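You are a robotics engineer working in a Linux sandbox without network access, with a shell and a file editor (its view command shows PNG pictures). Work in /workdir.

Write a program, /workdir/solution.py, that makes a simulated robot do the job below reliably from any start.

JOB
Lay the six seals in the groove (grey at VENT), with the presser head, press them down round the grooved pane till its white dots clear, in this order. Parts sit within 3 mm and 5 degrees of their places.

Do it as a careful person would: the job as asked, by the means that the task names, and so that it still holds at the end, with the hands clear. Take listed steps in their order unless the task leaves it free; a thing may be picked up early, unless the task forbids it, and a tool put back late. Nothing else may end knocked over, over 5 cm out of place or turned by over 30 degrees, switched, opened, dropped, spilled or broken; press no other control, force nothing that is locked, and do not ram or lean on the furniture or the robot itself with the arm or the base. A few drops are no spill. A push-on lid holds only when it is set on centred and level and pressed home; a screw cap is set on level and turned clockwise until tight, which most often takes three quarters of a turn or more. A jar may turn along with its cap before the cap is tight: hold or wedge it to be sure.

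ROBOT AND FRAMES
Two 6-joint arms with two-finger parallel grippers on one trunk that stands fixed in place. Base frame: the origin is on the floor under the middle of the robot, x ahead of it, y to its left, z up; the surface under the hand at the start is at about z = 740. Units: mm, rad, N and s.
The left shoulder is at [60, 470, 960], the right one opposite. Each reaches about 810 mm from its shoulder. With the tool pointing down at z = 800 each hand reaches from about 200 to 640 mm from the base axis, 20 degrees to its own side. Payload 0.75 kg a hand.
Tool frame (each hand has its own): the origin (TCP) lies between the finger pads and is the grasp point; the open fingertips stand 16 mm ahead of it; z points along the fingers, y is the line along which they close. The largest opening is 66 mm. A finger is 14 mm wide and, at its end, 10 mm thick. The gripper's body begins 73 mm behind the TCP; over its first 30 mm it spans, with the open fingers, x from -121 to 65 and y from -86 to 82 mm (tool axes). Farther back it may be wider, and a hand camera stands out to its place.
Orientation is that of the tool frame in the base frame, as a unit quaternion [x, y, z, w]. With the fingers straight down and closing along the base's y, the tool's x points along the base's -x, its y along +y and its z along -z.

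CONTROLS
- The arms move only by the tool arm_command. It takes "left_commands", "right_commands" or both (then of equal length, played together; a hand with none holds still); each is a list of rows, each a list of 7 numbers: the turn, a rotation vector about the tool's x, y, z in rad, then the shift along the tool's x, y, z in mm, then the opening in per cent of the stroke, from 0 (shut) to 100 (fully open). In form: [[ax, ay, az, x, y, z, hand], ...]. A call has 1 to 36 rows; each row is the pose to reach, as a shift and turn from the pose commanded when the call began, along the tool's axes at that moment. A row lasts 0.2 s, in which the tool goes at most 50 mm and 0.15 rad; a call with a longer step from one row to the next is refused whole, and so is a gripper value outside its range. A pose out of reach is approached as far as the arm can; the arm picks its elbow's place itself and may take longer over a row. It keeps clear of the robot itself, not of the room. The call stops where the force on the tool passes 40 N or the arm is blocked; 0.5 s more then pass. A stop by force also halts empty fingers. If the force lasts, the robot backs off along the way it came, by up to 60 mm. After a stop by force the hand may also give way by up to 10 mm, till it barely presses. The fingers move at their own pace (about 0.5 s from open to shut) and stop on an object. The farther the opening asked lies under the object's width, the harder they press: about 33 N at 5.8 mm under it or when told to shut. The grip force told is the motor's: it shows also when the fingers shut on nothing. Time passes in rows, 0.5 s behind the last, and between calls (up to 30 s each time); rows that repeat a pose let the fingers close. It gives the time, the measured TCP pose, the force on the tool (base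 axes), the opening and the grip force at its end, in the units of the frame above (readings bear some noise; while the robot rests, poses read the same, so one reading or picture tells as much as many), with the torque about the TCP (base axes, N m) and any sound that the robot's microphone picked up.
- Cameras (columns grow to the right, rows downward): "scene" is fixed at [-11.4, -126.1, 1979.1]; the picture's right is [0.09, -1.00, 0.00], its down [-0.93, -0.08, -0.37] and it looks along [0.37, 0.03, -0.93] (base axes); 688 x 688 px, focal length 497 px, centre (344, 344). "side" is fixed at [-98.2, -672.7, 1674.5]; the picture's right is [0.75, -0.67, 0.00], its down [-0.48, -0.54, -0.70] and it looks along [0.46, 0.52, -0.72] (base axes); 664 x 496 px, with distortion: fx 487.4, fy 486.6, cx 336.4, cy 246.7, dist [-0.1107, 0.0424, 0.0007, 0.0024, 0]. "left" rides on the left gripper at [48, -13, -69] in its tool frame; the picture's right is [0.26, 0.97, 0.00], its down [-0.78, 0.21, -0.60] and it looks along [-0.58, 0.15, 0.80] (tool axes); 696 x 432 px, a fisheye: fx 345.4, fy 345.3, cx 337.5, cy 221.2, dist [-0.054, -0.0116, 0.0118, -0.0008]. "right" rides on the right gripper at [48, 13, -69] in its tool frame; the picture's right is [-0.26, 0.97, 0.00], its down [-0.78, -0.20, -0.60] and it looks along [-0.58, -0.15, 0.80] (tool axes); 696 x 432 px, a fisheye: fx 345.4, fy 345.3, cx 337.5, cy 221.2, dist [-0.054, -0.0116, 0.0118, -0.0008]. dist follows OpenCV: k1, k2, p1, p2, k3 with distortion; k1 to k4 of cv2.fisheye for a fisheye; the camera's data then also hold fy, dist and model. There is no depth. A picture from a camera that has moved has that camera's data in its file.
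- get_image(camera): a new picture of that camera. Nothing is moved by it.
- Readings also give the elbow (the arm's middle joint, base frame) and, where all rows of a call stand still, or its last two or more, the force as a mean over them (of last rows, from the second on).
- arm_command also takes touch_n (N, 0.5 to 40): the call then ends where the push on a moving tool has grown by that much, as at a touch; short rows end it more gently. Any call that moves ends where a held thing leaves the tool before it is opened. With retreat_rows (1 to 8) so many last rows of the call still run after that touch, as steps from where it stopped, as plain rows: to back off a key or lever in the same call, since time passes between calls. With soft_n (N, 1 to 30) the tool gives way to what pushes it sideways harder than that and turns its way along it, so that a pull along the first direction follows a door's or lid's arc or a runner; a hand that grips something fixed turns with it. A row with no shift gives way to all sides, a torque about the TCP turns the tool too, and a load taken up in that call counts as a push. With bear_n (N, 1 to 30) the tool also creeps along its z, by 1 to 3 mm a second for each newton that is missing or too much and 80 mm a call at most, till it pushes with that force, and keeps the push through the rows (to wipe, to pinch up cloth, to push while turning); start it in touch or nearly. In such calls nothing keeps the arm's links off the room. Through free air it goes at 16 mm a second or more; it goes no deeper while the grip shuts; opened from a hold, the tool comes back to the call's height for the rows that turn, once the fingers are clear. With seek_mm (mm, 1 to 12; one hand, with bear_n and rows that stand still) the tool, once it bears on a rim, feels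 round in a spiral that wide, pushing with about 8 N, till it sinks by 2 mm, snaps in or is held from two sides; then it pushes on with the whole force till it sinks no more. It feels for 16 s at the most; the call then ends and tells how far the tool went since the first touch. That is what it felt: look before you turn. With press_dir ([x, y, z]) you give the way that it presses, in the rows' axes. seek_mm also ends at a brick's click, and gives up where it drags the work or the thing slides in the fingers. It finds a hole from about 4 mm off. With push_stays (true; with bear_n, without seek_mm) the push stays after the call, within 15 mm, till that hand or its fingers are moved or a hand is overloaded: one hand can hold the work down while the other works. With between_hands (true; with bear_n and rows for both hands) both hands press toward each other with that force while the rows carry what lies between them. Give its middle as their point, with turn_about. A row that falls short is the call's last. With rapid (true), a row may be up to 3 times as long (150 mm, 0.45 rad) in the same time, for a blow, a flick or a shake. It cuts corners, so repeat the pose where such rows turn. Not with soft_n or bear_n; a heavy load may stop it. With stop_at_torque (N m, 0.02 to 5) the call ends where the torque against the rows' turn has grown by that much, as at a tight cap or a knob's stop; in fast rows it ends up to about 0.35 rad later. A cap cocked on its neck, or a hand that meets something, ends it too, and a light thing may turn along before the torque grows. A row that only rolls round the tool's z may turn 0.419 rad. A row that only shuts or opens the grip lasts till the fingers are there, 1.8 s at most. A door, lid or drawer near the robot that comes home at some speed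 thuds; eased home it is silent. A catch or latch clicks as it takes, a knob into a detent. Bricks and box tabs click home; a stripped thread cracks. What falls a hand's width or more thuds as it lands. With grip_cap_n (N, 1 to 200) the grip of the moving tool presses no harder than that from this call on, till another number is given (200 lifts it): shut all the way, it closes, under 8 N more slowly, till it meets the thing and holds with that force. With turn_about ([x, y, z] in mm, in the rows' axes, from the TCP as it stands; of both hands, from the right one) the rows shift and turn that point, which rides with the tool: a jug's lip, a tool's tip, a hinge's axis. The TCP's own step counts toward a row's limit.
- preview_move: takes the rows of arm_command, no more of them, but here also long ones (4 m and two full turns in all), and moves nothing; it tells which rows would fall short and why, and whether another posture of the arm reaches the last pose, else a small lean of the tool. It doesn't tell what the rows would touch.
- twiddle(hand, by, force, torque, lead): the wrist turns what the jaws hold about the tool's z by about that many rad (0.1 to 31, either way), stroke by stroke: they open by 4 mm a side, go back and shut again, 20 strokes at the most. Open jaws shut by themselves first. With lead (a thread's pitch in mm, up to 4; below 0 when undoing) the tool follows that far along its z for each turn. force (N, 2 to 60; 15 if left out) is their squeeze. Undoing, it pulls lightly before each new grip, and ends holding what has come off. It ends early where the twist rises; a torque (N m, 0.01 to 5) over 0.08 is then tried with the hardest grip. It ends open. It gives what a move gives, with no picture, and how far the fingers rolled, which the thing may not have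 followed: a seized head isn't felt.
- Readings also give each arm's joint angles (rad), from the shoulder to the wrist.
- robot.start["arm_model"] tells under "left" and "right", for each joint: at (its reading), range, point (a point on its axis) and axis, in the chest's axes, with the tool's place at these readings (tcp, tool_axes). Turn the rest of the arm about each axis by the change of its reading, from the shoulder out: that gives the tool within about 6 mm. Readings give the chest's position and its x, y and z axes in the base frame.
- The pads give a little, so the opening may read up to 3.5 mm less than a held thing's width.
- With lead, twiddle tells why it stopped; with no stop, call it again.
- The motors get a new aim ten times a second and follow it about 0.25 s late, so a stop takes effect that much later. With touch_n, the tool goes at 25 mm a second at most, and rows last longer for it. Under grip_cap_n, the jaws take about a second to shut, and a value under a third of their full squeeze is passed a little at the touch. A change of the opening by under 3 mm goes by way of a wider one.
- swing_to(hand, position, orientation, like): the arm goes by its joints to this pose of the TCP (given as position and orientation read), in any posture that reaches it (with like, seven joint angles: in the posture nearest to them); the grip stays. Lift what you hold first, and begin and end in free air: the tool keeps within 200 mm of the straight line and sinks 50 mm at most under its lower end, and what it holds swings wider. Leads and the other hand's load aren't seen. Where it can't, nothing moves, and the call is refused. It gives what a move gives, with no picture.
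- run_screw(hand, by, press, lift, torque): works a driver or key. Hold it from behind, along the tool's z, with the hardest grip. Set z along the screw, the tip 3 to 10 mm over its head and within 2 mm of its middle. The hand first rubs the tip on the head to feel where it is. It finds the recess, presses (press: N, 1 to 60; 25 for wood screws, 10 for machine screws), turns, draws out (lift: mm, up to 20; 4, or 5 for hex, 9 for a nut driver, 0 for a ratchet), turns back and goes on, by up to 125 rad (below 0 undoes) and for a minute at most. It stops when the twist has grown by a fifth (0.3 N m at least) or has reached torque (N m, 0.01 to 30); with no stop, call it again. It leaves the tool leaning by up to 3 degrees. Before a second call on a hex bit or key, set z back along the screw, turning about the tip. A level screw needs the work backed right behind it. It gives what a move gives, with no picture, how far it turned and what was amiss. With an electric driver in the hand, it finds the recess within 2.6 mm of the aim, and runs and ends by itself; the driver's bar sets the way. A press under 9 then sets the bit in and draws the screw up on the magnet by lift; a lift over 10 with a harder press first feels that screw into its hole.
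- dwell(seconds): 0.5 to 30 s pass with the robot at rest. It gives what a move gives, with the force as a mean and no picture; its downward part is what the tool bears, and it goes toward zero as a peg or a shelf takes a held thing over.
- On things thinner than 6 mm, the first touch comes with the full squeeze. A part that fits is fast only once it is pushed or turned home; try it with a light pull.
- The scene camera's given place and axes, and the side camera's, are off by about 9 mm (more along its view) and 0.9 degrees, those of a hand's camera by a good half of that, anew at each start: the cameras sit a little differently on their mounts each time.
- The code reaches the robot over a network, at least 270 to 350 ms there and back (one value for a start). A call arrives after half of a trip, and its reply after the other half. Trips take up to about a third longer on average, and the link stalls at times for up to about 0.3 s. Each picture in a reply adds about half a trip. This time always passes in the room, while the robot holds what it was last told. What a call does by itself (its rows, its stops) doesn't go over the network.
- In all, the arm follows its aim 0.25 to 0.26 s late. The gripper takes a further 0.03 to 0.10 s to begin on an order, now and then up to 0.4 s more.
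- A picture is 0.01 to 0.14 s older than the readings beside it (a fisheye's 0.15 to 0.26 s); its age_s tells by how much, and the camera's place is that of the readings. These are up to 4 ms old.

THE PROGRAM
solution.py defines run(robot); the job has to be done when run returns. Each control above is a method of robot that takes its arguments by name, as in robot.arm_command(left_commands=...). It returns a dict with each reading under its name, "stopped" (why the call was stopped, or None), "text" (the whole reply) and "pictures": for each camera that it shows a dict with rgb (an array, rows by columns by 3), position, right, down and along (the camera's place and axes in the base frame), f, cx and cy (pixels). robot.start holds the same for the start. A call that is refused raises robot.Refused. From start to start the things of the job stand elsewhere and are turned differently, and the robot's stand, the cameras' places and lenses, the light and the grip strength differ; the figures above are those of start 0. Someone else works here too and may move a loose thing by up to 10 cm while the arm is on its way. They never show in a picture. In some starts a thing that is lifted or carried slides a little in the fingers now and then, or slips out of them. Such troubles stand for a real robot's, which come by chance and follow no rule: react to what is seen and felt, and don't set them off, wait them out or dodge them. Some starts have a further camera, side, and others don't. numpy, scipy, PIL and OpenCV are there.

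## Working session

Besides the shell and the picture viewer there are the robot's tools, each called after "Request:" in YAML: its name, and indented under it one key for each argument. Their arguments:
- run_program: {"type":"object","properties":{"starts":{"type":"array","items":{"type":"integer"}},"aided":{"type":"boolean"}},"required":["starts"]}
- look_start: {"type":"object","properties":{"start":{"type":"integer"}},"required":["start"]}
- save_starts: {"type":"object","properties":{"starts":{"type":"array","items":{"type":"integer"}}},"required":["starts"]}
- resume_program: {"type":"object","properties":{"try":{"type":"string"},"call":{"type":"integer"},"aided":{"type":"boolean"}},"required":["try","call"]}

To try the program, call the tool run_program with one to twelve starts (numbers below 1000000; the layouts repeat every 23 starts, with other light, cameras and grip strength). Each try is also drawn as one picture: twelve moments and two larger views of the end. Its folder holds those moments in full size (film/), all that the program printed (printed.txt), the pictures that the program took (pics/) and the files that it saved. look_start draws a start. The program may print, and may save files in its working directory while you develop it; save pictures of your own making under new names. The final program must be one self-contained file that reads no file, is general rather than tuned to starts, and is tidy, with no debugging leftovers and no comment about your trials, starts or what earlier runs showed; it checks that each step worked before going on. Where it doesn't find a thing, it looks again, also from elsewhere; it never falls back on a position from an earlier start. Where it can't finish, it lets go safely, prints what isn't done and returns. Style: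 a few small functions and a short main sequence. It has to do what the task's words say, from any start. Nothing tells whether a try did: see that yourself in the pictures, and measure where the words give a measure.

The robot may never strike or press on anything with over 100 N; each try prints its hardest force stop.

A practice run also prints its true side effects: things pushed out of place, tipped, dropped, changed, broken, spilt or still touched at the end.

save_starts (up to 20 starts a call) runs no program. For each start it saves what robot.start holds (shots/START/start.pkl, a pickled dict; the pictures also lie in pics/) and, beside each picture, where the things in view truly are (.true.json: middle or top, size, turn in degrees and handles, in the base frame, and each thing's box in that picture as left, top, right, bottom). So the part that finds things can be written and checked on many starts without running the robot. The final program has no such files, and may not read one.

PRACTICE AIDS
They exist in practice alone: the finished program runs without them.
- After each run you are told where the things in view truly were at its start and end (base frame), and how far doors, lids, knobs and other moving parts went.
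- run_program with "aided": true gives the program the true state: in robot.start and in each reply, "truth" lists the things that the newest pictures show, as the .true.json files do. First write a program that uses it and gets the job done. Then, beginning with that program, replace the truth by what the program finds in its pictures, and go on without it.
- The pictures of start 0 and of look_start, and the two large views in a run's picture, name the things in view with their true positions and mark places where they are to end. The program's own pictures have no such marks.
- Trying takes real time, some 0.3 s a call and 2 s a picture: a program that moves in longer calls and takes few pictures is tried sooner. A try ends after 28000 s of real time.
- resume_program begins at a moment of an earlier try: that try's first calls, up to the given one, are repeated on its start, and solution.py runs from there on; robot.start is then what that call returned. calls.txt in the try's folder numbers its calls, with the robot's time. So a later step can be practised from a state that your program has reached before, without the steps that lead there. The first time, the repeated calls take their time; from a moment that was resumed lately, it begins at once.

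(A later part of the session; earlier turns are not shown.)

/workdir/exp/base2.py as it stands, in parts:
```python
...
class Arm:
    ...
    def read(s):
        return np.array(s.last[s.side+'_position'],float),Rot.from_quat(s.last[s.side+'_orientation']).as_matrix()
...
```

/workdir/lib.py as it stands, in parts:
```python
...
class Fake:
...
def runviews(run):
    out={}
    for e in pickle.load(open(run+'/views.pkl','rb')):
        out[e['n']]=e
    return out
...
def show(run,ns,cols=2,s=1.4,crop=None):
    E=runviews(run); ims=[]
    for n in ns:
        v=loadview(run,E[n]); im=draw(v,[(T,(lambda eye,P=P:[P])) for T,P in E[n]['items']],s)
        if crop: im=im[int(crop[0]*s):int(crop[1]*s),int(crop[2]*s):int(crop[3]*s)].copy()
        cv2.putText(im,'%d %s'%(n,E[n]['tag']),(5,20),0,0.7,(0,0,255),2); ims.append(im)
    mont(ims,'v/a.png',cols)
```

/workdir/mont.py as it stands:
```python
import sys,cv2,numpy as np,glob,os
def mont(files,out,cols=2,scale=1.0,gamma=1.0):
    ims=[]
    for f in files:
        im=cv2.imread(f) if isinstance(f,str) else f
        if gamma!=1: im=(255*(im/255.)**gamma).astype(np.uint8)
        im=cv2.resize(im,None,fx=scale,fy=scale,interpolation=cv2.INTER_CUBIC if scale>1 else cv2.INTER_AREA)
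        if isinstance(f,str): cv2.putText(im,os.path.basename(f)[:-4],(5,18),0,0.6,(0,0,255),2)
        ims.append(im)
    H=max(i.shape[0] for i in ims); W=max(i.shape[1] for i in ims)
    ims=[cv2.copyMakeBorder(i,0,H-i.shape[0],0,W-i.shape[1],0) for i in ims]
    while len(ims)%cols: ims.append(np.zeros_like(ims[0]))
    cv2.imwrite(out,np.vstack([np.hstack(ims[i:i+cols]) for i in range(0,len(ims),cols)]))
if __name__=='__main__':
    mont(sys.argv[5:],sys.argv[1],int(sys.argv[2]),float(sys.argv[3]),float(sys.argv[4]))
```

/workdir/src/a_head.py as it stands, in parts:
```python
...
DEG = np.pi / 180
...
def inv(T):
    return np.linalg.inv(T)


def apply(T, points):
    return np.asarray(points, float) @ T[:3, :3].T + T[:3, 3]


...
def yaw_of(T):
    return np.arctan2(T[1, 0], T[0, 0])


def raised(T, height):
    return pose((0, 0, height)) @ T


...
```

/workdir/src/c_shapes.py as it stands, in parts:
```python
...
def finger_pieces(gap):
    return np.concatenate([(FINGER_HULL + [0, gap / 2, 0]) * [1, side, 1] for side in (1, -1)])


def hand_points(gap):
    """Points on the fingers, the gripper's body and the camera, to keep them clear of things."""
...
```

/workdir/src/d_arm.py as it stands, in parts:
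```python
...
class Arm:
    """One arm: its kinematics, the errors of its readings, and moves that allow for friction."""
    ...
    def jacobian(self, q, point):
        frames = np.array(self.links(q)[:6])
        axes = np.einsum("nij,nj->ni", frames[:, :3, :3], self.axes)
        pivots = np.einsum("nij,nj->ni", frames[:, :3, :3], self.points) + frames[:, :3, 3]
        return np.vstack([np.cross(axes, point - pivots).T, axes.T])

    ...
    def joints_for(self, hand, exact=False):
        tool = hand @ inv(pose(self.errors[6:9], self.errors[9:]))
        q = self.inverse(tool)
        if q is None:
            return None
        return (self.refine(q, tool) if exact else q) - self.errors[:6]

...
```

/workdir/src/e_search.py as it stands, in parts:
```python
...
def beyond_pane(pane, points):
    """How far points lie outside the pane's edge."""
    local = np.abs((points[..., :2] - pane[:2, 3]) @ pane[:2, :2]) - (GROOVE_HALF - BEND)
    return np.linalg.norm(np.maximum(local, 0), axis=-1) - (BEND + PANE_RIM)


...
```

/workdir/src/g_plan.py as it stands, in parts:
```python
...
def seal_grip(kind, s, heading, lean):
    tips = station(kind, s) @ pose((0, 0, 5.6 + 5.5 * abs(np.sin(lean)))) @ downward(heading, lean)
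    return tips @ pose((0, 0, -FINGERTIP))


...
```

View /workdir/runs/034_start52/film.png

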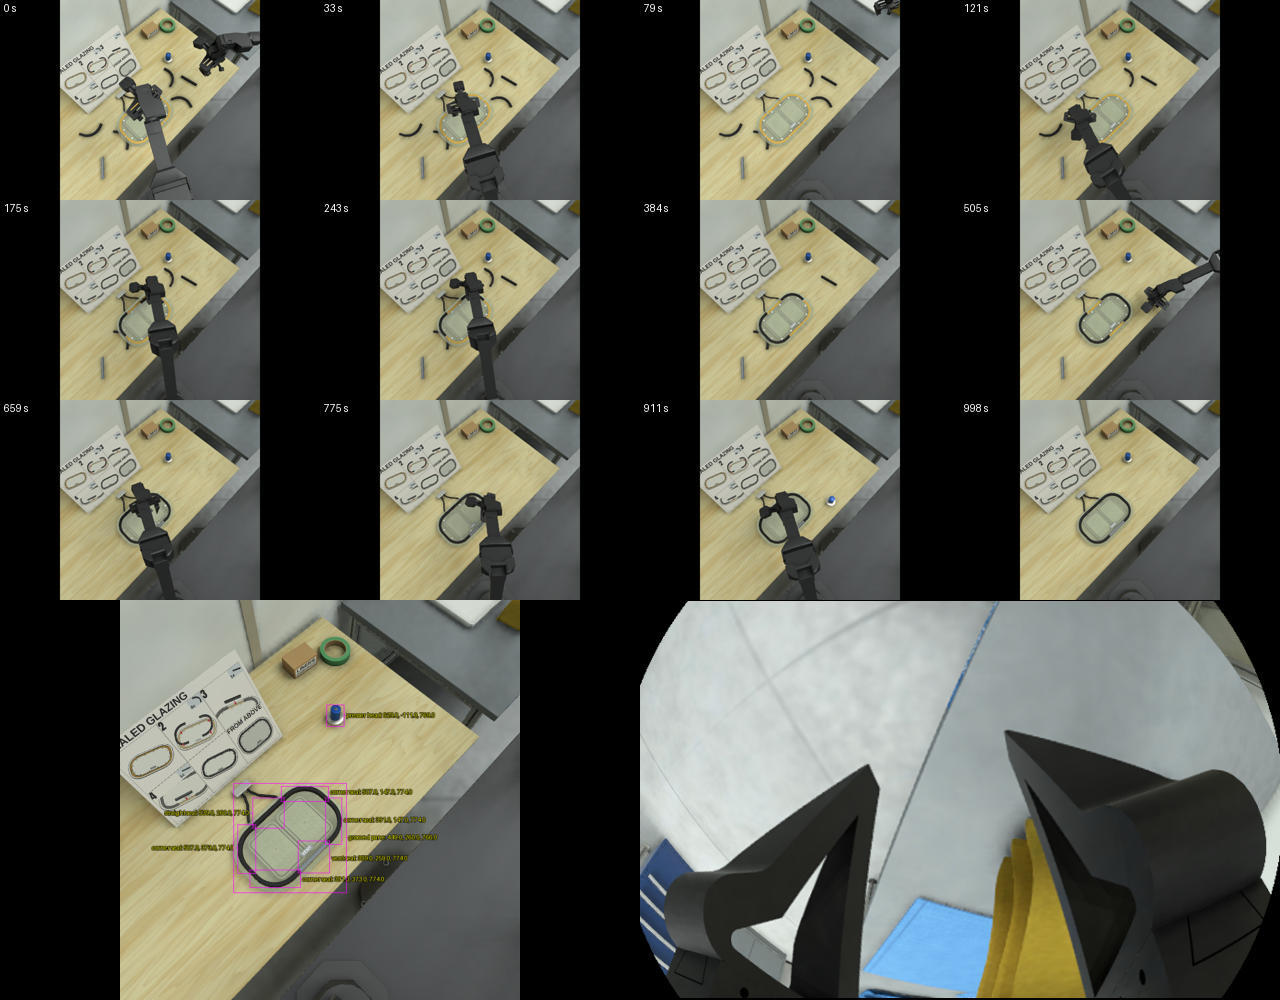

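```bash
cd /workdir && export OMP_NUM_THREADS=1 OPENBLAS_NUM_THREADS=1 && python3 -c "
from lib import *
show('runs/034_start52',[56,58],2,1.2)
"; sed -n '/^#195/,/^#215/p' runs/034_start52/out.txt | cut -c1-220; for r in 54 56; do echo == $r; grep -E -B14 "gripped.* -[45]\.[0-9]*\]" runs/034_start$r/out.txt | cut -c1-220; done
```

```text
#195 t386  survey [('straight', [435.0, -90.0, 740.0]), ('vent', [420.0, 600.0, 740.0]), ('corner', [457.0, 424.0, 740.0]), ('presser', [630.0, -108.0, 740.0])] {}
#195 t386  === SLOT 3
#196 t393     drive l [393. 454. 869.] bow 0 err [1.1 0.5 3.4] [ 0.5 -0.4 -1. ] way [1351  202  304  611 -647 1649] dq [  2  -7  -8 -16   9  -1] lag [ 3 13  3  2 -2 17] F [2 3 5] w 66.00
#197 t393  spot [('corner', array([465., 427., 740.]))]
#197 t393 [v59] measure corner 1.00 37 [-5.49 -5.56  0.08  0.   -0.   -0.1 ] [460.77 421.   740.08] TRUE [457.0, 425.0, 748.0] yaw 174.0 tilt 0 z [740.0, 755.0]
#197 t393 [v60] measure corner 0.86 75 [-5.71 -4.78  0.38  0.08  0.02 -0.1 ] [460.59 421.74 741.33] TRUE [457.0, 425.0, 748.0] yaw 174.0 tilt 0 z [740.0, 755.0]
#197 t393  PLAN corner left 7.57 [-58.  29.  22.] lean 12.00 26.00 [459. 465. 740.]
#199 t402     drive l [407. 441. 798.] bow 60 err [ 1.8 -1.8  0.1] [ 0.6 -0.5 -0. ] way [  215   256  -119  -455  -108 -2610] dq [ 12   1  -1 -20 -10  27] lag [ -7   8 -10  13  11 -17] F [-9  2  1] w 66.00
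#200 t402 [v61] measure corner 0.78 36 [-1.51  1.57  1.62 -0.   -0.01  0.  ] [459.07 423.31 742.93] TRUE [457.0, 425.0, 748.0] yaw 174.0 tilt 0 z [740.0, 755.0]
#201 t404     drive l [405. 443. 795.] bow 0.00 err [ 1.5 -1.1  1.4] [-0.2 -0.1  0. ] way [-18   6  17  35 -21 -47] dq [ 1 -2 -4  6  4 -2] lag [-10  10   5   8   4 -10] F [4 0 5] w 25.90
#202 t405     drive l [403. 444. 794.] bow 0.00 err [0.2 0.2 0. ] [-0.2 -0.1  0.1] way [-1  2  4 -6 -4  2] dq [-3  0  1  9 -2 -9] lag [-6 10  1 -3  7  5] F [ 4 -1  3] w 25.90
#203 t407     drive l [403. 445. 767.] bow 0.00 err [ 0.2  0.7 -0.6] [ 0.2  0.3 -0.2] way [  3  78   5  18 -81 -21] dq [-1  4 -4 -8  5  2] lag [-2  6  6 13  1 -8] F [1 0 4] w 25.90
#204 t409  gripped 10.40 [ 0.17 -0.06 -0.66]
#205 t411     drive l [404. 472. 769.] bow 0.00 err [0.3 0.2 1.1] [-0.2 -0.  -0.2] way [ -87   -4   -1   17   14 -101] dq [ -3  -3  -1   8   5 -13] lag [ -4 -23  -6   2   7   7] F [-2 -1 -8] w 10.40
#206 t413     drive l [403. 473. 832.] bow 0.00 err [-0.   0.7 -0.4] [-0.1 -0.1  0.2] way [   0 -178  -30  -60  205   71] dq [-3  0  2  4 -3 -4] lag [  0 -25  -9  -4  13  14] F [-2  0 -7] w 10.40
#207 t413 [v62] held 0.68 21 [ 0.45 -0.53  1.18  0.06 -2.18 -0.8 ]
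#208 t415     drive l [402. 494. 831.] bow 0 err [ 1.  -0.1  0.9] [ 0.  -0.2 -0.3] way [-101    1   19  113  -17  -78] dq [ 0 -1 -3  1  1 -6] lag [-5 10  6  2  2 11] F [ 2 -1  6] w 10.40
#209 t415 [v63] held 0.94 30 [-0.39 -0.09  3.13  0.04 -1.47  0.13]
#210 t418     drive l [400. 494. 773.] bow 0.00 err [-0.3 -0.3  0. ] [-0.1  0.1  0.2] way [  11  167   18   35 -168  -39] dq [0 0 1 3 1 1] lag [ 0 10  4  0  2  7] F [5 1 4] w 10.40
#211 t420     drive l [399. 494. 766.] bow 0.00 err [-1.6 -1.1  3.1] [-0.3  0.5  0.1] way [  0  31   0  16 -31 -23] dq [  0 -10   0  -2  19   7] lag [ -2  19  -1   4 -16   1] F [-10   0  18] w 10.40
#212 t421     drive l [399. 493. 766.] bow 0.00 err [ 0.2 -0.1  0.1] [ 0.1 -0.   0.2] way [0 0 0 0 0 0] dq [ 2 -1  0 -5 -2  9] lag [-5 -7 -2  4  8  2] F [2 2 3] w 10.40
#214 t425     drive l [400. 493. 817.] bow 0.00 err [0.5 0.2 0.6] [-0.   0.1  0.3] way [   0 -146  -17  -77  157   90] dq [ 0  0 -4 -3  4  9] lag [ -2 -24  -3   0   6   5] F [ 0  0 -7] w 23.90
#215 t428     drive l [424. 467. 860.] bow 0 err [-1.5 -0.1 -1.4] [0.4 0.3 0.2] way [ 155   11 -232 -251  314 1068] dq [ 4  2  3 -8  0 11] lag [ -4   7 -10   4  10   3] F [-10   1   0] w 65.90
== 54
#134 t281 [v45] held 0.78 32 [ 0.21 -0.11  0.02 -0.    0.57  0.01]
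#135 t284     drive r [332.  -5. 767.] bow 0.00 err [-0.8 -2.6 -3.3] [-0.6  0.3 -0. ] way [  -2  132    7  216  -86 -235] dq [ -1   3   3 -13   2  12] lag [ -3  15   6  15  -6 -14] F [0 0 4] w 11.30
#136 t286     drive r [333.  -2. 762.] bow 0.00 err [-0.6  0.4  2.1] [0.2 0.2 0.1] way [  1  20  -6  46 -13 -49] dq [-1 -4  1  3  7 -2] lag [  2  21  -4   8 -11  -9] F [ -6 -10   9] w 11.20
#137 t287     drive r [333.  -2. 762.] bow 0.00 err [ 0.3  0.1 -0.1] [ 0.  -0.1  0.2] way [0 0 0 0 0 0] dq [-1  1 -2  0  2 -4] lag [ 0 -7  3  8 -3 -3] F [-1 -2 -1] w 11.20
#139 t291     drive r [334.  -1. 815.] bow 0.00 err [0.2 0.1 1.8] [ 0.3 -0.2 -0.2] way [   0 -114    6 -160   63  182] dq [ 0 -5  4  8 -4 -6] lag [ -1 -24   3  -2   6   2] F [ 6 10 -7] w 24.40
#141 t298     drive r [ 235. -701.  978.] bow 0 err [  1.    1.4 -12. ] [ 2.7 -0.3  0.3] way [-1827  -804   357  -881   786  1423] dq [-16  33   9  33  -6 -30] lag [ 12 -39  -2 -27   8  27] F [ 8 -8  0] w 24.40
#143 t308     drive l [333. -26. 867.] bow 0 err [-0.1  1.5  5.8] [ 0.4 -1.8 -0.1] way [ 2601  1040 -1164   -16   105  2645] dq [ 10 -22  22 -31 -10  13] lag [  0  15 -30  12  16   1] F [-9 17 -1] w 66.10
#144 t308  spot [('corner', array([320.,   3., 740.]))]
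#144 t308 [v46] measure corner 1.00 110 [ 0.74  0.48  0.33  0.   -0.    0.04] [321.11   3.43 740.32] TRUE [311.0, 0.0, 748.0] yaw -90.0 tilt 0 z [740.0, 755.0]
#144 t308  PLAN corner left 0.00 [-0.  0. 22.] lean 0.00 36.00 [384. 141. 766.]
#145 t311     drive l [336.  -0. 800.] bow 0 err [ 2.6 -3.8  6.1] [-0.4 -0.6  0.1] way [ -38   -4  264   30 -249  -37] dq [  2  -1 -21  -6  11   6] lag [ -3 -34   6  17  -5  -9] F [ 10 -16  -3] w 66.10
#146 t311 [v47] measure corner 1.00 110 [-0.49 -0.21 -0.02 -0.   -0.    0.  ] [320.62   3.19 740.29] TRUE [311.0, 0.0, 748.0] yaw -90.0 tilt 0 z [740.0, 755.0]
#147 t313     drive l [333.   4. 785.] bow 0.00 err [ 0.1  0.3 -2.8] [ 0.2 -0.  -0.2] way [ -1   8  29   7 -29  -4] dq [ 0  7 -3 -3  0 -1] lag [-3  5  5 16 -1 -4] F [ 2 -4  3] w 35.90
#148 t315     drive l [333.   4. 760.] bow 0.00 err [-0.2  0.9 -1.8] [0.3 0.2 0.1] way [  0  39   8   3 -51   1] dq [ 0  5 -3  0  5  2] lag [ 0  4  6 15 -6  0] F [ 1 -1  4] w 35.90
#149 t317  gripped 11.50 [-0.52  1.94 -4.64]
== 56
#127 t264     drive l [364. 303. 836.] bow 0.00 err [-1.5  1.7 -0.1] [ 0.1  0.1 -0.1] way [   0 -126  -29    1  155   -2] dq [-2 -4  7 -1 -1 -3] lag [  1 -18  -9   5   5   0] F [ 1 -1 -8] w 24.80
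#129 t273     drive l [418. 246. 853.] bow 0 err [0.1 1.5 0. ] [0.1 0.  0.1] way [ 136  467 -780 -184  796 4356] dq [-2 -1  3 -2  0  1] lag [ 4 12 -5  1  4  3] F [-10   9   0] w 65.50
#130 t273 [v40] pane 0.99 67 [ 0.45  0.15  0.14 -0.   -0.    0.  ]
#130 t273  SHADE 2 0.02 0.28
#130 t273 [v41] SEATED 2 0.41 [0.3  0.39 0.41] TRUE [390.0, 303.0, 774.0] yaw 45.0 tilt 0 z [766.0, 781.0]
#130 t273  === SLOT 3
#132 t283     drive l [514.  85. 845.] bow 0 err [-0.  -2.3  3.6] [ 0.1 -0.2 -0.4] way [   23    24   -39   325  -875 -3089] dq [  4  -1 -11  -4  10  -1] lag [ -1   7   7   8 -13  -3] F [-4  3  3] w 65.50
#133 t283  spot [('corner', array([558.,  -0., 740.]))]
#133 t283 [v42] measure corner 1.00 74 [-1.96  2.58 -0.03 -0.01  0.    0.01] [555.83   2.36 740.03] TRUE [555.0, 6.0, 748.0] yaw -70.0 tilt 0 z [740.0, 755.0]
#133 t283  PLAN corner left 4.22 [30.  6. 22.] lean 24.00 36.00 [354.   3. 740.]
#134 t286     drive l [554.  34. 795.] bow 0 err [-0.3  1.4  0.4] [0.1 0.1 0.4] way [  15  363 -529   17  171  -32] dq [-1 -7 12 -3 -4  6] lag [  2  11  -8   9   2 -10] F [-17  14   2] w 65.50
#135 t286 [v43] measure corner 0.97 70 [-0.06  0.06 -0.17  0.    0.    0.  ] [555.77   2.41 739.9 ] TRUE [555.0, 6.0, 748.0] yaw -70.0 tilt 0 z [740.0, 755.0]
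#136 t289     drive l [555.  33. 789.] bow 0.00 err [0.1 0.5 0.8] [0.3 0.2 0.1] way [  0  20 -18   5   1  -7] dq [  0   3 -10  -5  13   5] lag [ -1   5   6  12 -14 -11] F [-16  14   3] w 35.70
#137 t291     drive l [555.  32. 761.] bow 0.00 err [ 0.6 -0.4 -1.1] [ 0.  -0.2 -0.1] way [  0  42  10  10 -56 -13] dq [ 0  4 -5 -1 -2 -2] lag [ -1   3  18  10 -15  -6] F [-2  2  3] w 35.70
#138 t293  gripped 12.30 [-0.28  0.51 -5.23]
```

View /workdir/v/a.png

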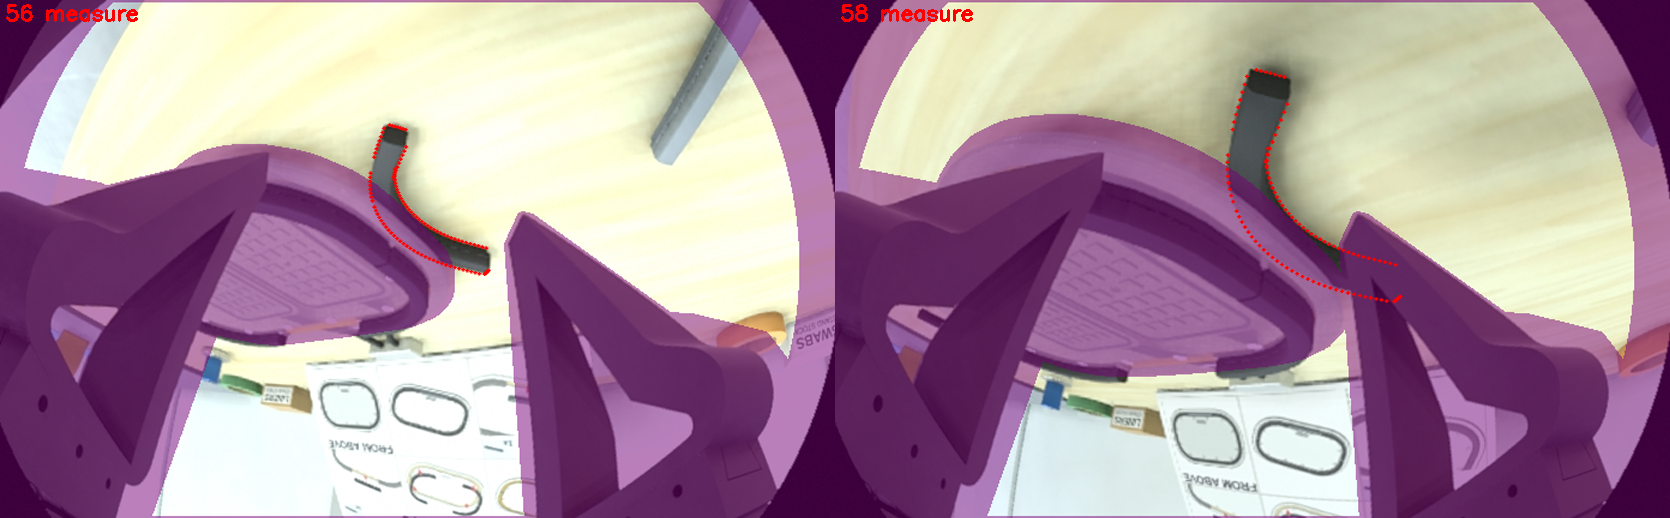

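```bash
cd /workdir && export OMP_NUM_THREADS=1 OPENBLAS_NUM_THREADS=1 && grep solve runs/034_start52/out.txt | tail -1 | cut -c1-300; cat > t_c52.py <<'E'
from lib import *
run='runs/034_start52'; E=runviews(run)
seal=E[58]['items'][0][0]
pane=E[54]['items'][0][0]
print(pane[:3,3], yaw_of(pane)/DEG, seal[:3,3])
best=None
for s in np.arange(6-74,74-5,4):
  for h in (0,np.pi):
    g=seal_grip('corner',s,h,24*DEG)
    if np.abs(g[:3,3]-[-55,26,22]).max()<1.2:
        hand=seal@g; print(s,h,hand[:3,3])
        for up in (0,5,10,15,20):
            H=raised(hand,up)
            # dense hull
            pts=[]
            for piece in finger_pieces(26):
                w=np.random.dirichlet(np.ones(8)*0.15,20000); pts.append(w@piece)
            P=apply(H,np.vstack(pts))
            e=beyond_pane(pane,P)
            m=(P[:,2]<770)&(P[:,2]>761); m2=(P[:,2]<782)
            Q=apply(H,hand_points(30)); 
            print(up,'edge gap',e[m].min() if m.any() else None,'seal gap',e[m2].min()+13, 'model',beyond_pane(pane,Q[Q[:,2]<771]).min(), 'body low',Q[132:,2].min())
E
python3 t_c52.py
```

```text
#32 t83  solve [0.26 0.24 0.44 0.24 0.33 0.67 0.64 0.65 0.49 0.38] [452.41 259.82] [ 0.06  0.15 -0.22 -0.2  -0.87  1.02] [-0.59  0.21 -0.03  0.89  0.06  0.86]
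[452.15 259.51 770.25] -0.2538672460766742 [458.81 409.65 741.15]
-68 3.141592653589793 [407.22 439.94 763.13]
0 edge gap -3.454635742788696 seal gap -0.4466374121251562 model -9.23967560342588 body low 785.6266349149304
5 edge gap 0.281634685389065 seal gap 3.6639197272306205 model -2.557387101552095 body low 790.6266349149304
10 edge gap 4.173693344579377 seal gap 7.604552856347851 model 0.7925996895856713 body low 795.6266349149304
15 edge gap 8.263118034575172 seal gap 11.777837431291644 model 4.1476338430821755 body low 800.6266349149304
20 edge gap 12.570464961804305 seal gap 16.23469389968514 model 7.507188951720579 body low 805.6266349149304
-56 0 [406.58 440.73 763.13]
0 edge gap 4.96682686396106 seal gap 17.39148133398011 model -0.7303161589936877 body low 784.1762450808269
5 edge gap 4.734265752769005 seal gap 17.385253101149942 model -0.7303161589936877 body low 789.1762450808269
10 edge gap 4.4323456984196525 seal gap 17.384912431322803 model -0.7303161589936877 body low 794.1762450808269
15 edge gap 4.387588679812993 seal gap 17.387588679812993 model -0.7303161589936877 body low 799.1762450808269
20 edge gap 5.430617971522949 seal gap 17.38671376798078 model 5.442568838061121 body low 804.1762450808269
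```

```bash
cd /workdir && sed -n '186,192p' runs/034_start52/calls.txt | cut -c1-400; ls runs/034_start52 runs/034_start52/film | head -40; cat >> t_c52.py <<'E'
r=Fake(6); a=Arm(r,'left')
print(a.range)
hand=seal@seal_grip('corner',-56,0,24*DEG)
for up in (26,15,0):
    q=a.joints_for(raised(hand,up)); J=a.jacobian(q,hand[:3,3]); print(q, np.abs(np.linalg.inv(J.T)[:3]).max(0)*1000)
E
export OMP_NUM_THREADS=1; python3 t_c52.py | tail -10
```

```text
186 369.1 s arm_command
187 369.5 s get_image
188 371.2 s arm_command
189 373.2 s arm_command
190 374.7 s arm_command
191 376.4 s arm_command
192 378.6 s arm_command
runs/034_start52:
calls.txt
film
film.png
out.txt
pics
printed.txt
solution.py
views.pkl

runs/034_start52/film:
00_0s.png
01_33s.png
02_79s.png
03_121s.png
04_175s.png
05_243s.png
06_384s.png
07_505s.png
08_659s.png
09_775s.png
10_911s.png
11_998s.png
20 edge gap 5.400831401750594 seal gap 17.39014372391125 model 5.442568838061121 body low 804.1762450808269
[[-3.05  3.05]
 [-1.82  1.22]
 [ 0.03  3.11]
 [-3.05  3.05]
 [-1.83  2.2 ]
 [-3.05  3.05]]
[-0.12  0.29  2.32  0.92  0.45 -1.82] [3.36 3.31 3.76 5.6  2.1  6.23]
[-0.12  0.33  2.32  0.98  0.43 -1.89] [3.36 3.38 3.76 6.08 1.88 6.7 ]
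[-0.12  0.38  2.32  1.08  0.41 -2.  ] [3.36 3.46 3.75 6.69 1.55 7.28]
```

```bash
cd /workdir && cat > t_box.py <<'E'
import glob,re,numpy as np
rows=[]
for f in sorted(glob.glob('runs/0[123][0-9]_*/out.txt')):
    L=open(f).read().split('\n'); pane=None; last=None
    for i,l in enumerate(L):
        if ' solve ' in l:
            try: pane=np.array(l.split('[')[2].strip('] ').split(),float)
            except Exception: pass
        if ' PLAN ' in l: plan=l.split('PLAN')[1]
        if '   drive' in l: last=np.array(l.split('[')[1].split(']')[0].split(),float)
        if (' gripped ' in l or ('STOP' in l and 'force' in l)) and pane is not None and len(pane)==2 and last is not None and (last[2]<775 or 'STOP' in l):
            d=np.abs(last[:2]-pane); rnd=np.linalg.norm(np.maximum(d-[20,75],0))-89; box=np.max(d-[109,164])
            if rnd>0 and box<28: rows.append((round(box,1),round(rnd,1),(last[:2]-pane).round().tolist(),last[2],f[5:-8],l.split()[0],l.split()[2],plan[:60]))
for r in sorted(rows)[:40]: print(*r)
E
python3 t_box.py
```

```text
-1.6 29.7 [-100.0, 162.0] 764.0 013_start0 #97 gripped  corner left 0.94 [16.  2. 24.] lean 0.00 26 [382. 378. 766.
-0.9 33.0 [-108.0, 159.0] 762.0 014_start0 #96 gripped  corner left 1.26 [24.  4. 22.] lean 0.00 26 [382. 378. 766.
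-0.5 29.8 [109.0, -154.0] 760.0 021_start33 #122 gripped  corner left 4.32 [26.  5. 22.] lean 24.00 36.00 [354.   3. 
-0.3 29.7 [109.0, -154.0] 761.0 032_start10 #118 gripped  corner left 4.32 [26.  5. 22.] lean 24.00 36.00 [354.   3. 
-0.3 30.4 [109.0, -155.0] 761.0 033_start10 #124 gripped  corner left 4.33 [26.  5. 22.] lean 24.00 36.00 [354.   3. 
0.0 30.5 [109.0, -155.0] 763.0 019_start33 #113 gripped  corner left 4.29 [26.  5. 22.] lean 24.00 36 [354.   3. 740
0.3 35.1 [-106.0, -164.0] 764.0 023_start36 #120 gripped  corner left 0.45 [-11.   1.  22.] lean 12.00 36.00 [315. 13
1.0 36.7 [110.0, -163.0] 760.0 019_start33 #130 gripped  corner left 4.68 [30.  6. 22.] lean 24.00 36 [354.   3. 740
1.0 36.7 [110.0, -163.0] 760.0 019_start33 #131 STOP  corner left 4.68 [30.  6. 22.] lean 24.00 36 [354.   3. 740
1.0 36.7 [110.0, -163.0] 760.0 019_start33 #132 STOP  corner left 4.68 [30.  6. 22.] lean 24.00 36 [354.   3. 740
1.0 36.7 [110.0, -163.0] 760.0 019_start33 #133 STOP  corner left 4.68 [30.  6. 22.] lean 24.00 36 [354.   3. 740
1.0 36.7 [110.0, -163.0] 760.0 019_start33 #134 STOP  corner left 4.68 [30.  6. 22.] lean 24.00 36 [354.   3. 740
1.4 33.1 [110.0, -157.0] 761.0 034_start56 #138 gripped  corner left 4.22 [30.  6. 22.] lean 24.00 36.00 [354.   3. 
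2.7 36.4 [-106.0, -167.0] 762.0 021_start36 #117 gripped  corner left 0.53 [-16.   2.  22.] lean 0.00 36.00 [316. 137
3.0 36.0 [-105.0, 167.0] 763.0 034_start61 #131 gripped  corner left 1.71 [-20.   3.  22.] lean -12.00 36.00 [273. 1
3.2 38.4 [-108.0, -167.0] 762.0 034_start59 #117 gripped  corner left 0.53 [-16.   2.  22.] lean 0.00 36.00 [316. 136
3.5 37.3 [-106.0, -167.0] 762.0 029_start36 #221 gripped  corner left 0.53 [-16.   2.  22.] lean 0.00 36.00 [316. 137
4.2 38.0 [-106.0, -168.0] 762.0 027_start36 #120 gripped  corner left 0.53 [-16.   2.  22.] lean 0.00 36.00 [315. 136
4.3 38.8 [-107.0, -168.0] 763.0 026_start36 #189 gripped  corner left 0.53 [-16.   2.  22.] lean 0.00 36.00 [314. 386
4.5 33.5 [-99.0, 168.0] 761.0 033_start15 #175 gripped  corner left 1.65 [-17.   2.  22.] lean -12.00 26.00 [273. 1
4.6 32.7 [-98.0, 169.0] 763.0 032_start15 #117 gripped  corner left 1.65 [-17.   2.  22.] lean -12.00 26.00 [274. 1
5.4 42.3 [-111.0, 169.0] 764.0 021_start38 #117 gripped  corner left 2.48 [-27.   6.  22.] lean 0.00 36.00 [273. 172
7.0 27.4 [-116.0, -141.0] 761.0 019_start32 #122 gripped  corner left 0.53 [16.  2. 22.] lean 0.00 36 [380. 135. 766.
7.0 33.4 [-96.0, 171.0] 761.0 018_start24 #66 gripped  corner left 0.30 [-0.  0. 22.] lean 0.00 26 [521. 132. 766.
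8.9 28.0 [84.0, -173.0] 760.0 019_start32 #97 gripped  corner left 0.63 [-7.  0. 22.] lean 24.00 36 [379. 384. 766
9.5 37.4 [-118.0, 154.0] 762.0 030_start46 #107 gripped  corner left 2.98 [34.  9. 22.] lean 0.00 26.00 [383. 377. 7
10.3 30.3 [-86.0, 174.0] 763.0 021_start35 #97 gripped  corner left 0.03 [-4.  0. 22.] lean 0.00 36.00 [389. 306. 7
10.7 44.9 [-120.0, -164.0] 761.0 018_start27 #624 gripped  corner left 0.00 [-0.  0. 22.] lean 0.00 36 [343. 171. 766.
10.7 44.9 [-120.0, -164.0] 762.0 018_start27 #530 gripped  corner left 0.00 [-0.  0. 22.] lean 0.00 36 [343. 171. 766.
10.7 45.5 [-120.0, -165.0] 760.0 018_start27 #470 gripped  corner left 0.00 [-0.  0. 22.] lean 0.00 36 [343. 171. 766.
10.7 45.5 [-120.0, -165.0] 762.0 018_start27 #835 gripped  corner left 0.00 [-0.  0. 22.] lean 0.00 36 [343. 171. 766.
10.7 46.2 [-120.0, -166.0] 762.0 018_start27 #313 gripped  corner left 0.00 [-0.  0. 22.] lean 0.00 36 [343. 171. 766.
10.7 46.9 [-120.0, -167.0] 761.0 018_start27 #255 gripped  corner left 0.00 [-0.  0. 22.] lean 0.00 36 [343. 171. 766.
10.8 37.0 [97.0, -175.0] 764.0 030_start49 #202 gripped  corner left 4.53 [-26.   5.  22.] lean 24.00 36.00 [312. -1
11.7 46.3 [-121.0, -165.0] 761.0 018_start27 #203 gripped  corner left 0.00 [-0.  0. 22.] lean 0.00 36 [343. 171. 766.
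11.7 46.9 [-121.0, -166.0] 760.0 018_start27 #790 gripped  corner left 0.00 [-0.  0. 22.] lean 0.00 36 [343. 171. 766.
11.7 46.9 [-121.0, -166.0] 761.0 018_start27 #683 gripped  corner left 0.00 [-0.  0. 22.] lean 0.00 36 [343. 171. 766.
11.7 46.9 [-121.0, -166.0] 761.0 018_start27 #733 gripped  corner left 0.00 [-0.  0. 22.] lean 0.00 36 [343. 171. 766.
11.7 47.6 [-121.0, -167.0] 761.0 018_start27 #575 gripped  corner left 0.00 [-0.  0. 22.] lean 0.00 36 [343. 171. 766.
12.7 46.4 [-122.0, -164.0] 761.0 018_start27 #367 gripped  corner left 0.00 [-0.  0. 22.] lean 0.00 36 [343. 171. 766.
```

```bash
cd /workdir && cat t_plan.py; ls shots | tr '\n' ' '
```

```text
from lib import *
def bench_from_truth(k):
    b=Bench.__new__(Bench); r=Fake(k); b.robot=r; b.arms=[Arm(r,s) for s in ('left','right')]; b.things=[]; b.laid={}
    for t in truth(k):
        kind=t['name'].split()[0]
        if kind=='grooved': b.pane=flat(*t['centre'][:2],PANE_TOP,0)
        elif kind=='presser': b.things.append(Thing(kind,flat(*t['centre'][:2],TABLE,0)))
        elif kind!='seal': b.things.append(Thing(kind,flat(*t['centre'][:2],TABLE,t['yaw']*DEG)@pose((0,SG*16.5*(kind=='corner'),0))@flat(0,0,0,np.pi*(SG>0))))
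    local=GRID-b.pane[:2,3]
    hoses=(local[...,0]>110)&(local[...,0]<215)&(abs(local[...,1])<70)
    cov=(local[...,0]>240)&(abs(local[...,1])<225)
    b.ground=TABLE+np.minimum(3*CELL*cv2.distanceTransform(cov.astype(np.uint8),cv2.DIST_L2,5),280)+20*hoses
    b.ground[beyond_pane(b.pane,GRID)<1.5]=PANE_TOP
    b.ground[GRID[...,0]<PLATFORM_FRONT]=PLATFORM_TOP; b.ground[np.min([np.linalg.norm(GRID-a.shoulder[:2],axis=2) for a in b.arms],axis=0)<90]=1100
    b.allowed=(local[...,0]>-180)&(local[...,1]>-590)&~cov&~hoses
    return b
SG=1
def desc(p,thing):
    tips=p.grip@pose((0,0,16))
    return '%s c%.1f x%d lean%d gap%d'%(p.arm.side[0],p.cost,tips[0,3],np.arcsin(-p.grip[2,0])/DEG*-1,p.gap)
if __name__=='__main__':
  for k in map(int,sys.argv[1:]):
    b=bench_from_truth(k); t0=time.time(); out=[]
    for i,(kind,slot) in enumerate(SLOTS):
        for rep in range(3):
            tg=slot_targets(b,i)
            P=[(choose(b,t,b.arms[0],tg,grips(b.arms[0],kind,True)),t) for t in b.things if t.kind==kind]
            P=[e for e in P if e[0]]
            if not P: out.append('%d NONE(%d)'%(i,len([t for t in b.things if t.kind==kind]))); break
            p,t=min(P,key=lambda e:e[0].cost); t.pose=p.target
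            if any(p.target is x for x in tg):
                out.append('%d:%s'%(i,desc(p,t))); b.things.remove(t); b.laid[i]=t; break
            out.append('stage(%d,%d) %s'%(*p.target[:2,3],desc(p,t)))
    print(k,'%.0fs'%(time.time()-t0),' | '.join(o for o in out if not (' c0.' in o)),flush=True)
0 1 10 11 12 13 14 15 16 17 18 19 2 20 21 22 3 4 5 6 7 8 9 
```

```bash
cd /workdir && export OMP_NUM_THREADS=1 OPENBLAS_NUM_THREADS=1 && sed -i 's/beyond_pane(b.pane,GRID)<1.5/beyond_pane(b.pane,GRID)<float(os.environ.get("M",1.5))/' t_plan.py && (M=1.5 python3 t_plan.py $(seq 0 22) > v/p15.txt & M=4.5 python3 t_plan.py $(seq 0 22) > v/p45.txt; wait); paste -d'\n' v/p15.txt v/p45.txt | cut -c1-260
```

```text
0 4s 2:l c2.3 x19 lean0 gap20 | stage(312,3) l c3.4 x-3 lean-24 gap36 | stage(312,3) r c3.1 x0 lean0 gap36
0 4s 2:l c2.7 x23 lean0 gap20 | stage(312,3) l c3.4 x-3 lean-24 gap36 | stage(312,3) r c3.1 x0 lean0 gap36
1 3s 3:l c1.9 x-19 lean-12 gap36 | stage(312,3) r c3.1 x0 lean0 gap36
1 3s 3:l c1.9 x-19 lean-12 gap36 | stage(312,3) r c3.1 x0 lean0 gap36
2 2s 3:l c3.0 x27 lean-12 gap36
2 2s 3:l c3.0 x27 lean-12 gap36
3 12s 1:l c2.9 x-27 lean-12 gap36 | stage(312,3) r c3.0 x0 lean0 gap36 | stage(333,-18) l c4.1 x-19 lean-24 gap36 | stage(312,3) r c3.0 x0 lean0 gap36
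3 11s 1:l c2.9 x-27 lean-12 gap36 | stage(312,3) r c3.0 x0 lean0 gap36 | stage(333,-18) l c4.1 x-19 lean-24 gap36 | stage(312,3) r c3.0 x0 lean0 gap36
4 3s 3:l c1.5 x19 lean11 gap36 | stage(270,3) r c3.0 x0 lean0 gap36
4 3s 3:l c1.5 x19 lean11 gap36 | stage(270,3) r c3.0 x0 lean0 gap36
5 17s 1:l c2.3 x-27 lean-12 gap36 | stage(333,3) r c3.4 x3 lean-24 gap36 | stage(312,3) r c3.1 x0 lean0 gap36
5 17s 1:l c2.3 x-27 lean-12 gap36 | stage(333,3) r c3.4 x3 lean-24 gap36 | stage(312,3) r c3.1 x0 lean0 gap36
6 8s stage(312,3) l c3.6 x-7 lean-35 gap36 | stage(459,465) l c7.2 x-53 lean-24 gap26 | stage(312,3) r c3.1 x0 lean0 gap36
6 8s stage(312,3) l c3.6 x-7 lean-35 gap36 | stage(459,465) l c7.5 x-55 lean-24 gap36 | stage(312,3) r c3.1 x0 lean0 gap36
7 9s 1:l c2.4 x-27 lean-12 gap36 | stage(312,3) r c3.0 x0 lean0 gap36 | stage(459,402) l c5.3 x37 lean-35 gap26 | stage(312,3) r c3.1 x0 lean0 gap36
7 9s 1:l c2.4 x-27 lean-12 gap36 | stage(312,3) r c3.0 x0 lean0 gap36 | stage(459,402) l c5.6 x41 lean-35 gap26 | stage(312,3) r c3.1 x0 lean0 gap36
8 5s stage(333,3) r c3.5 x3 lean-35 gap36 | stage(312,3) r c3.0 x0 lean0 gap36
8 4s stage(333,3) r c3.5 x3 lean-35 gap36 | stage(312,3) r c3.0 x0 lean0 gap36
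9 2s 
9 2s 
10 11s 1:l c2.3 x-27 lean-12 gap36 | stage(333,-18) l c4.0 x19 lean-24 gap36 | stage(312,3) r c3.1 x0 lean0 gap36
10 12s 1:l c2.3 x-27 lean-12 gap36 | stage(333,-18) l c4.0 x19 lean-24 gap36 | stage(312,3) r c3.1 x0 lean0 gap36
11 2s 
11 2s 
12 9s 1:l c2.4 x-27 lean-12 gap36 | stage(333,3) l c3.6 x-11 lean-24 gap36 | stage(312,3) r c3.0 x0 lean0 gap36
12 9s 1:l c2.4 x-27 lean-12 gap36 | stage(333,-18) l c3.6 x-11 lean-24 gap36 | stage(312,3) r c3.0 x0 lean0 gap36
13 3s stage(270,3) r c3.1 x0 lean0 gap36
13 3s stage(270,3) r c3.1 x0 lean0 gap36
14 3s 3:l c1.7 x19 lean11 gap26 | stage(312,3) r c3.1 x0 lean0 gap36
14 3s 3:l c2.3 x11 lean11 gap20 | stage(312,3) r c3.1 x0 lean0 gap36
15 3s 2:l c1.1 x-19 lean0 gap26 | 3:l c2.0 x-23 lean11 gap26
15 3s 2:l c1.1 x-19 lean0 gap26 | 3:l c2.0 x-23 lean11 gap26
16 5s 2:l c1.9 x27 lean-12 gap36 | stage(312,3) r c3.5 x0 lean-35 gap36
16 10s 2:l c2.2 x27 lean-12 gap26 | stage(312,3) r c3.5 x0 lean-35 gap36
17 12s 1:l c2.4 x-27 lean-12 gap36 | stage(333,3) r c4.7 x23 lean-35 gap36 | stage(312,3) r c3.0 x0 lean0 gap36
17 13s 1:l c2.4 x-27 lean-12 gap36 | stage(333,3) r c4.7 x23 lean-35 gap36 | stage(312,3) r c3.0 x0 lean0 gap36
18 2s stage(270,3) r c3.1 x0 lean0 gap36
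18 2s stage(270,3) r c3.1 x0 lean0 gap36
19 9s stage(333,3) l c3.8 x11 lean-35 gap36 | stage(270,3) r c3.0 x0 lean0 gap36
19 14s stage(333,3) l c3.9 x15 lean-35 gap36 | stage(270,3) r c3.0 x0 lean0 gap36
20 2s 
20 2s 
21 2s 
21 2s 
22 9s 1:l c2.4 x-27 lean-12 gap36 | 2:l c1.1 x7 lean-12 gap36 | stage(312,3) r c3.3 x0 lean-24 gap36 | stage(312,3) r c3.0 x0 lean0 gap36
22 9s 1:l c2.4 x-27 lean-12 gap36 | 2:l c1.1 x7 lean-12 gap36 | stage(312,3) r c3.3 x0 lean-24 gap36 | stage(312,3) r c3.0 x0 lean0 gap36
```

```bash
cd /workdir && cat > t_sink.py <<'E'
import glob,re,sys,numpy as np
rows=[]
for f in sorted(glob.glob(sys.argv[1]+'/out.txt')):
    L=open(f).read().split('\n')
    for i,l in enumerate(L):
        if ' PLAN ' in l: kind=l.split('PLAN')[1].split()[0]
        if ' gripped ' in l and 'drive' in L[i-1]:
            e=np.array(L[i-1].split('err [')[1].split(']')[0].split(),float); g=np.array(l.split('[')[1].strip(']').split(),float)
            rows.append((kind=='presser',*e,*(g-e)))
R=np.array(rows)
for p in (0,1):
    r=R[R[:,0]==p]; print(p,len(r))
    for c,n in ((3,'ez'),(4,'dx'),(5,'dy'),(6,'dz')): print(n,np.percentile(r[:,c],[0,2,10,25,50,75,90,98,100]).round(1))
E
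python3 t_sink.py 'runs/03[0-4]_*'; grep -E "SEATED|OFF|=== SLOT|gripped" runs/034_start54/out.txt | cut -c1-170;  grep -E "SEATED|OFF|=== SLOT|gripped" runs/034_start52/out.txt | cut -c1-170 | head -30
```

```text
0 232
ez [-4.  -2.4 -1.7 -1.  -0.4  0.3  0.7  1.1  1.4]
dx [-1.  -0.9 -0.6 -0.3 -0.   0.3  0.7  1.2  2.7]
dy [-1.8 -1.3 -0.6 -0.3  0.   0.3  0.6  1.   1.5]
dz [-4.1 -2.  -1.2 -0.8 -0.4 -0.2  0.   0.7  1.9]
1 124
ez [-5.4 -2.6 -1.2 -0.7 -0.   0.5  1.   1.1  1.2]
dx [-0.9 -0.3 -0.1  0.1  0.4  0.8  1.1  1.5  3. ]
dy [-2.5 -1.9 -1.3 -0.6 -0.1  0.3  1.   1.5  2.1]
dz [-1.3 -0.7 -0.2  0.1  1.3  1.8  2.5  3.1  3.4]
#34 t83  === SLOT 0
#42 t110  gripped 11.60 [ 0.48 -0.92 -0.97]
#55 t134  OFF 1.10 [[0.1, 0.1, -0.3], [0.1, -0.1, -0.2], [0.0, -0.2, -0.2]] [-8.  2.  5.]
#60 t144 [v23] SEATED 0 0.18 [0.09 0.04 0.18] TRUE [507.0, 373.0, 774.0] yaw -46.0 tilt 0 z [766.0, 781.0]
#60 t144  === SLOT 1
#67 t158  gripped 11.60 [-2.08 -1.59 -2.51]
#83 t181  OFF 1.10 [[0.6, -0.8, 1.8], [0.0, -0.8, 2.1], [-0.5, -0.4, 2.3]] [ 3. -1.  5.]
#84 t187  OFF 2.20 [[0.5, -1.6, -0.4], [-0.2, -0.5, -0.4], [-0.1, 0.9, -0.5]] [ 5. -3.  9.]
#89 t197 [v32] SEATED 1 0.34 [0.34 0.2  0.12] TRUE [506.0, 147.0, 774.0] yaw -136.0 tilt 0 z [766.0, 781.0]
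#89 t197  === SLOT 2
#96 t210  gripped 11.60 [ 2.13 -0.07 -0.79]
#113 t233  OFF 1.10 [[-0.4, 0.4, -1.2], [-0.0, 0.5, -1.1], [0.3, 0.3, -1.0]] [ 2. -1.  7.]
#119 t247 [v41] SEATED 2 0.12 [0.05 0.12 0.07] TRUE [391.0, 373.0, 774.0] yaw 44.0 tilt 0 z [766.0, 781.0]
#119 t247  === SLOT 3
#130 t274  gripped 11.30 [-0.11 -0.78 -0.  ]
#149 t317  gripped 11.50 [-0.52  1.94 -4.64]
#161 t336  OFF 1.10 [[0.7, 0.3, 2.4], [0.6, -0.3, 2.3], [0.2, -0.7, 2.2]] [ 4. -2. 13.]
#162 t341  OFF 2.20 [[3.2, 1.2, 1.8], [3.4, -0.9, 2.0], [1.9, -2.5, 2.3]] [ 4. -5. 14.]
#173 t356  OFF 1.10 [[-0.5, -0.0, 3.1], [-0.2, 0.5, 3.0], [0.3, 0.7, 2.9]] [-5.  6. 11.]
#174 t361  OFF 2.20 [[3.3, 1.1, 2.2], [3.0, -1.7, 3.1], [0.8, -3.5, 4.1]] [-3.  2.  9.]
#189 t381  OFF 1.10 [[0.7, 0.5, 2.6], [0.9, -0.0, 2.9], [0.7, -0.5, 3.0]] [-2.  2. 12.]
#190 t386  OFF 2.20 [[4.1, -0.6, 2.4], [3.3, -1.9, 2.9], [1.4, -2.2, 3.1]] [ 2. -5. 16.]
#195 t396 [v58] SEATED 3 2.55 [0.39 1.64 2.55] TRUE [391.0, 146.0, 775.0] yaw 136.0 tilt 1 z [766.0, 784.0]
#197 t400 [v60] SEATED 3 3.18 [0.12 1.15 3.18] TRUE [391.0, 146.0, 775.0] yaw 136.0 tilt 1 z [766.0, 784.0]
#199 t403 [v62] SEATED 3 2.52 [0.08 1.54 2.52] TRUE [391.0, 146.0, 775.0] yaw 136.0 tilt 1 z [766.0, 784.0]
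#206 t417  gripped 11.60 [ 1.86 -1.48 -0.75]
#216 t429  OFF 1.10 [[-0.7, -0.1, 1.9], [-0.5, 0.6, 1.6], [0.1, 1.0, 1.6]] [-4.  5.  8.]
#217 t434  OFF 2.20 [[1.3, 0.5, -2.6], [1.5, -0.2, -2.0], [1.0, -0.9, -1.6]] [-4.  3.  4.]
#222 t444 [v72] SEATED 3 0.29 [0.22 0.25 0.29] TRUE [390.0, 147.0, 774.0] yaw 134.0 tilt 0 z [766.0, 781.0]
#222 t444  === SLOT 4
#233 t472  gripped 11.10 [-1.15 -0.67 -1.2 ]
#254 t517  gripped 10.70 [ 0.19  0.45 -1.2 ]
#268 t537  OFF 1.10 [[-1.0, -0.9, 6.1], [-1.0, -0.7, 5.7], [-1.0, -0.6, 5.3]] [-1. -1. 12.]
#269 t542  OFF 2.20 [[1.2, 0.1, -2.2], [1.2, 0.3, -1.9], [1.2, 0.4, -1.6]] [ 4. -2.  8.]
#274 t552 [v85] SEATED 4 0.75 [0.75 0.65 0.63] TRUE [539.0, 261.0, 774.0] yaw 90.0 tilt 0 z [766.0, 781.0]
#274 t552  === SLOT 5
#281 t565  gripped 10.50 [ 0.29 -0.5  -1.03]
#291 t581  OFF 1.10 [[-0.7, -0.2, -0.2], [-0.7, -0.2, -0.7], [-0.7, -0.1, -1.1]] [-1. -1.  6.]
#296 t590 [v94] SEATED 5 0.53 [0.53 0.53 0.53] TRUE [359.0, 261.0, 774.0] yaw 90.0 tilt 0 z [766.0, 781.0]
#299 t600 [v96] SEATED 0 0.27 [0.02 0.07 0.27] TRUE [507.0, 373.0, 774.0] yaw -46.0 tilt 0 z [766.0, 781.0]
#301 t605 [v98] SEATED 1 0.36 [0.35 0.36 0.29] TRUE [507.0, 147.0, 774.0] yaw -135.0 tilt 0 z [766.0, 781.0]
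#304 t614 [v100] SEATED 2 0.10 [0.1  0.05 0.07] TRUE [391.0, 373.0, 774.0] yaw 44.0 tilt 0 z [766.0, 781.0]
#307 t625 [v102] SEATED 3 0.30 [0.26 0.27 0.3 ] TRUE [390.0, 147.0, 774.0] yaw 134.0 tilt 0 z [766.0, 781.0]
#310 t634 [v104] SEATED 4 0.79 [0.79 0.76 0.77] TRUE [539.0, 261.0, 774.0] yaw 90.0 tilt 0 z [766.0, 781.0]
#313 t643 [v106] SEATED 5 0.54 [0.53 0.48 0.54] TRUE [359.0, 261.0, 774.0] yaw 90.0 tilt 0 z [766.0, 781.0]
#326 t675  gripped 31.10 [-0.37  0.5   0.14]
#346 t719  gripped 31.60 [ 0.54 -0.71  2.43]
#456 t935  gripped 31.30 [-0.52  0.03  0.42]
#34 t83  === SLOT 0
#45 t113  gripped 12.10 [-1.45  1.58 -2.07]
#61 t136  OFF 1.10 [[-0.6, -0.7, 0.5], [-1.0, -0.3, 0.5], [-0.9, 0.3, 0.3]] [-0.  0.  8.]
#66 t147 [v19] SEATED 0 0.43 [0.43 0.07 0.18] TRUE [507.0, 372.0, 774.0] yaw -45.0 tilt 0 z [766.0, 781.0]
#66 t147  === SLOT 1
#74 t164  gripped 11.80 [ 0.32 -1.24 -1.63]
#89 t187  OFF 1.10 [[1.0, 0.1, 1.5], [0.9, -0.3, 1.4], [0.5, -0.5, 1.5]] [-1.  1. 11.]
#90 t192  OFF 2.20 [[0.7, -0.5, -0.2], [0.3, -0.6, -0.4], [-0.1, -0.3, -0.4]] [-17.  13.  11.]
#95 t202 [v28] SEATED 1 2.67 [0.69 1.08 2.67] TRUE [509.0, 149.0, 775.0] yaw -132.0 tilt 3 z [765.0, 786.0]
#97 t206 [v30] SEATED 1 2.74 [0.45 0.88 2.74] TRUE [509.0, 149.0, 775.0] yaw -132.0 tilt 3 z [765.0, 786.0]
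#99 t210 [v32] SEATED 1 2.87 [0.76 1.11 2.87] TRUE [509.0, 149.0, 775.0] yaw -132.0 tilt 3 z [765.0, 786.0]
#110 t229  gripped 11.90 [-0.19  0.86 -1.05]
#123 t245  OFF 1.10 [[1.7, -1.7, 2.5], [0.2, -2.2, 3.0], [-1.4, -1.4, 2.7]] [-5.  4.  7.]
#124 t250  OFF 2.20 [[-0.1, -0.4, -2.1], [-0.3, -0.1, -2.2], [-0.3, 0.2, -2.2]] [-12.   8.   6.]
#129 t261 [v42] SEATED 1 0.26 [0.15 0.24 0.26] TRUE [507.0, 148.0, 774.0] yaw -135.0 tilt 0 z [766.0, 781.0]
#129 t261  === SLOT 2
#137 t276  gripped 11.10 [ 0.23 -1.22 -1.66]
#157 t311  gripped 12.20 [ 0.49 -0.15 -2.8 ]
#175 t334  OFF 1.10 [[0.6, -0.7, 0.8], [0.2, -0.4, 0.9], [0.1, 0.1, 0.9]] [-10.   3.   8.]
#176 t339  OFF 2.20 [[-1.2, -1.6, 0.8], [-1.8, 0.1, 0.6], [-1.0, 1.7, 0.5]] [-4.  4. 19.]
#182 t354 [v55] SEATED 2 0.16 [0.04 0.14 0.16] TRUE [391.0, 373.0, 774.0] yaw 45.0 tilt 0 z [766.0, 781.0]
#182 t354  === SLOT 3
#195 t386  === SLOT 3
#204 t409  gripped 10.40 [ 0.17 -0.06 -0.66]
#224 t439  gripped 11.90 [ 1.46 -0.78  1.84]
#235 t454  OFF 1.10 [[0.0, 0.1, -0.2], [0.2, 0.4, -0.2], [0.5, 0.5, -0.1]] [ 4. -1.  5.]
#240 t464 [v72] SEATED 3 0.12 [0.12 0.02 0.02] TRUE [391.0, 147.0, 774.0] yaw 135.0 tilt 0 z [766.0, 781.0]
#240 t464  === SLOT 4
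#251 t491  gripped 10.80 [-0.27  0.06 -0.26]
#270 t533  gripped 10.90 [-0.51 -0.65 -1.99]
```

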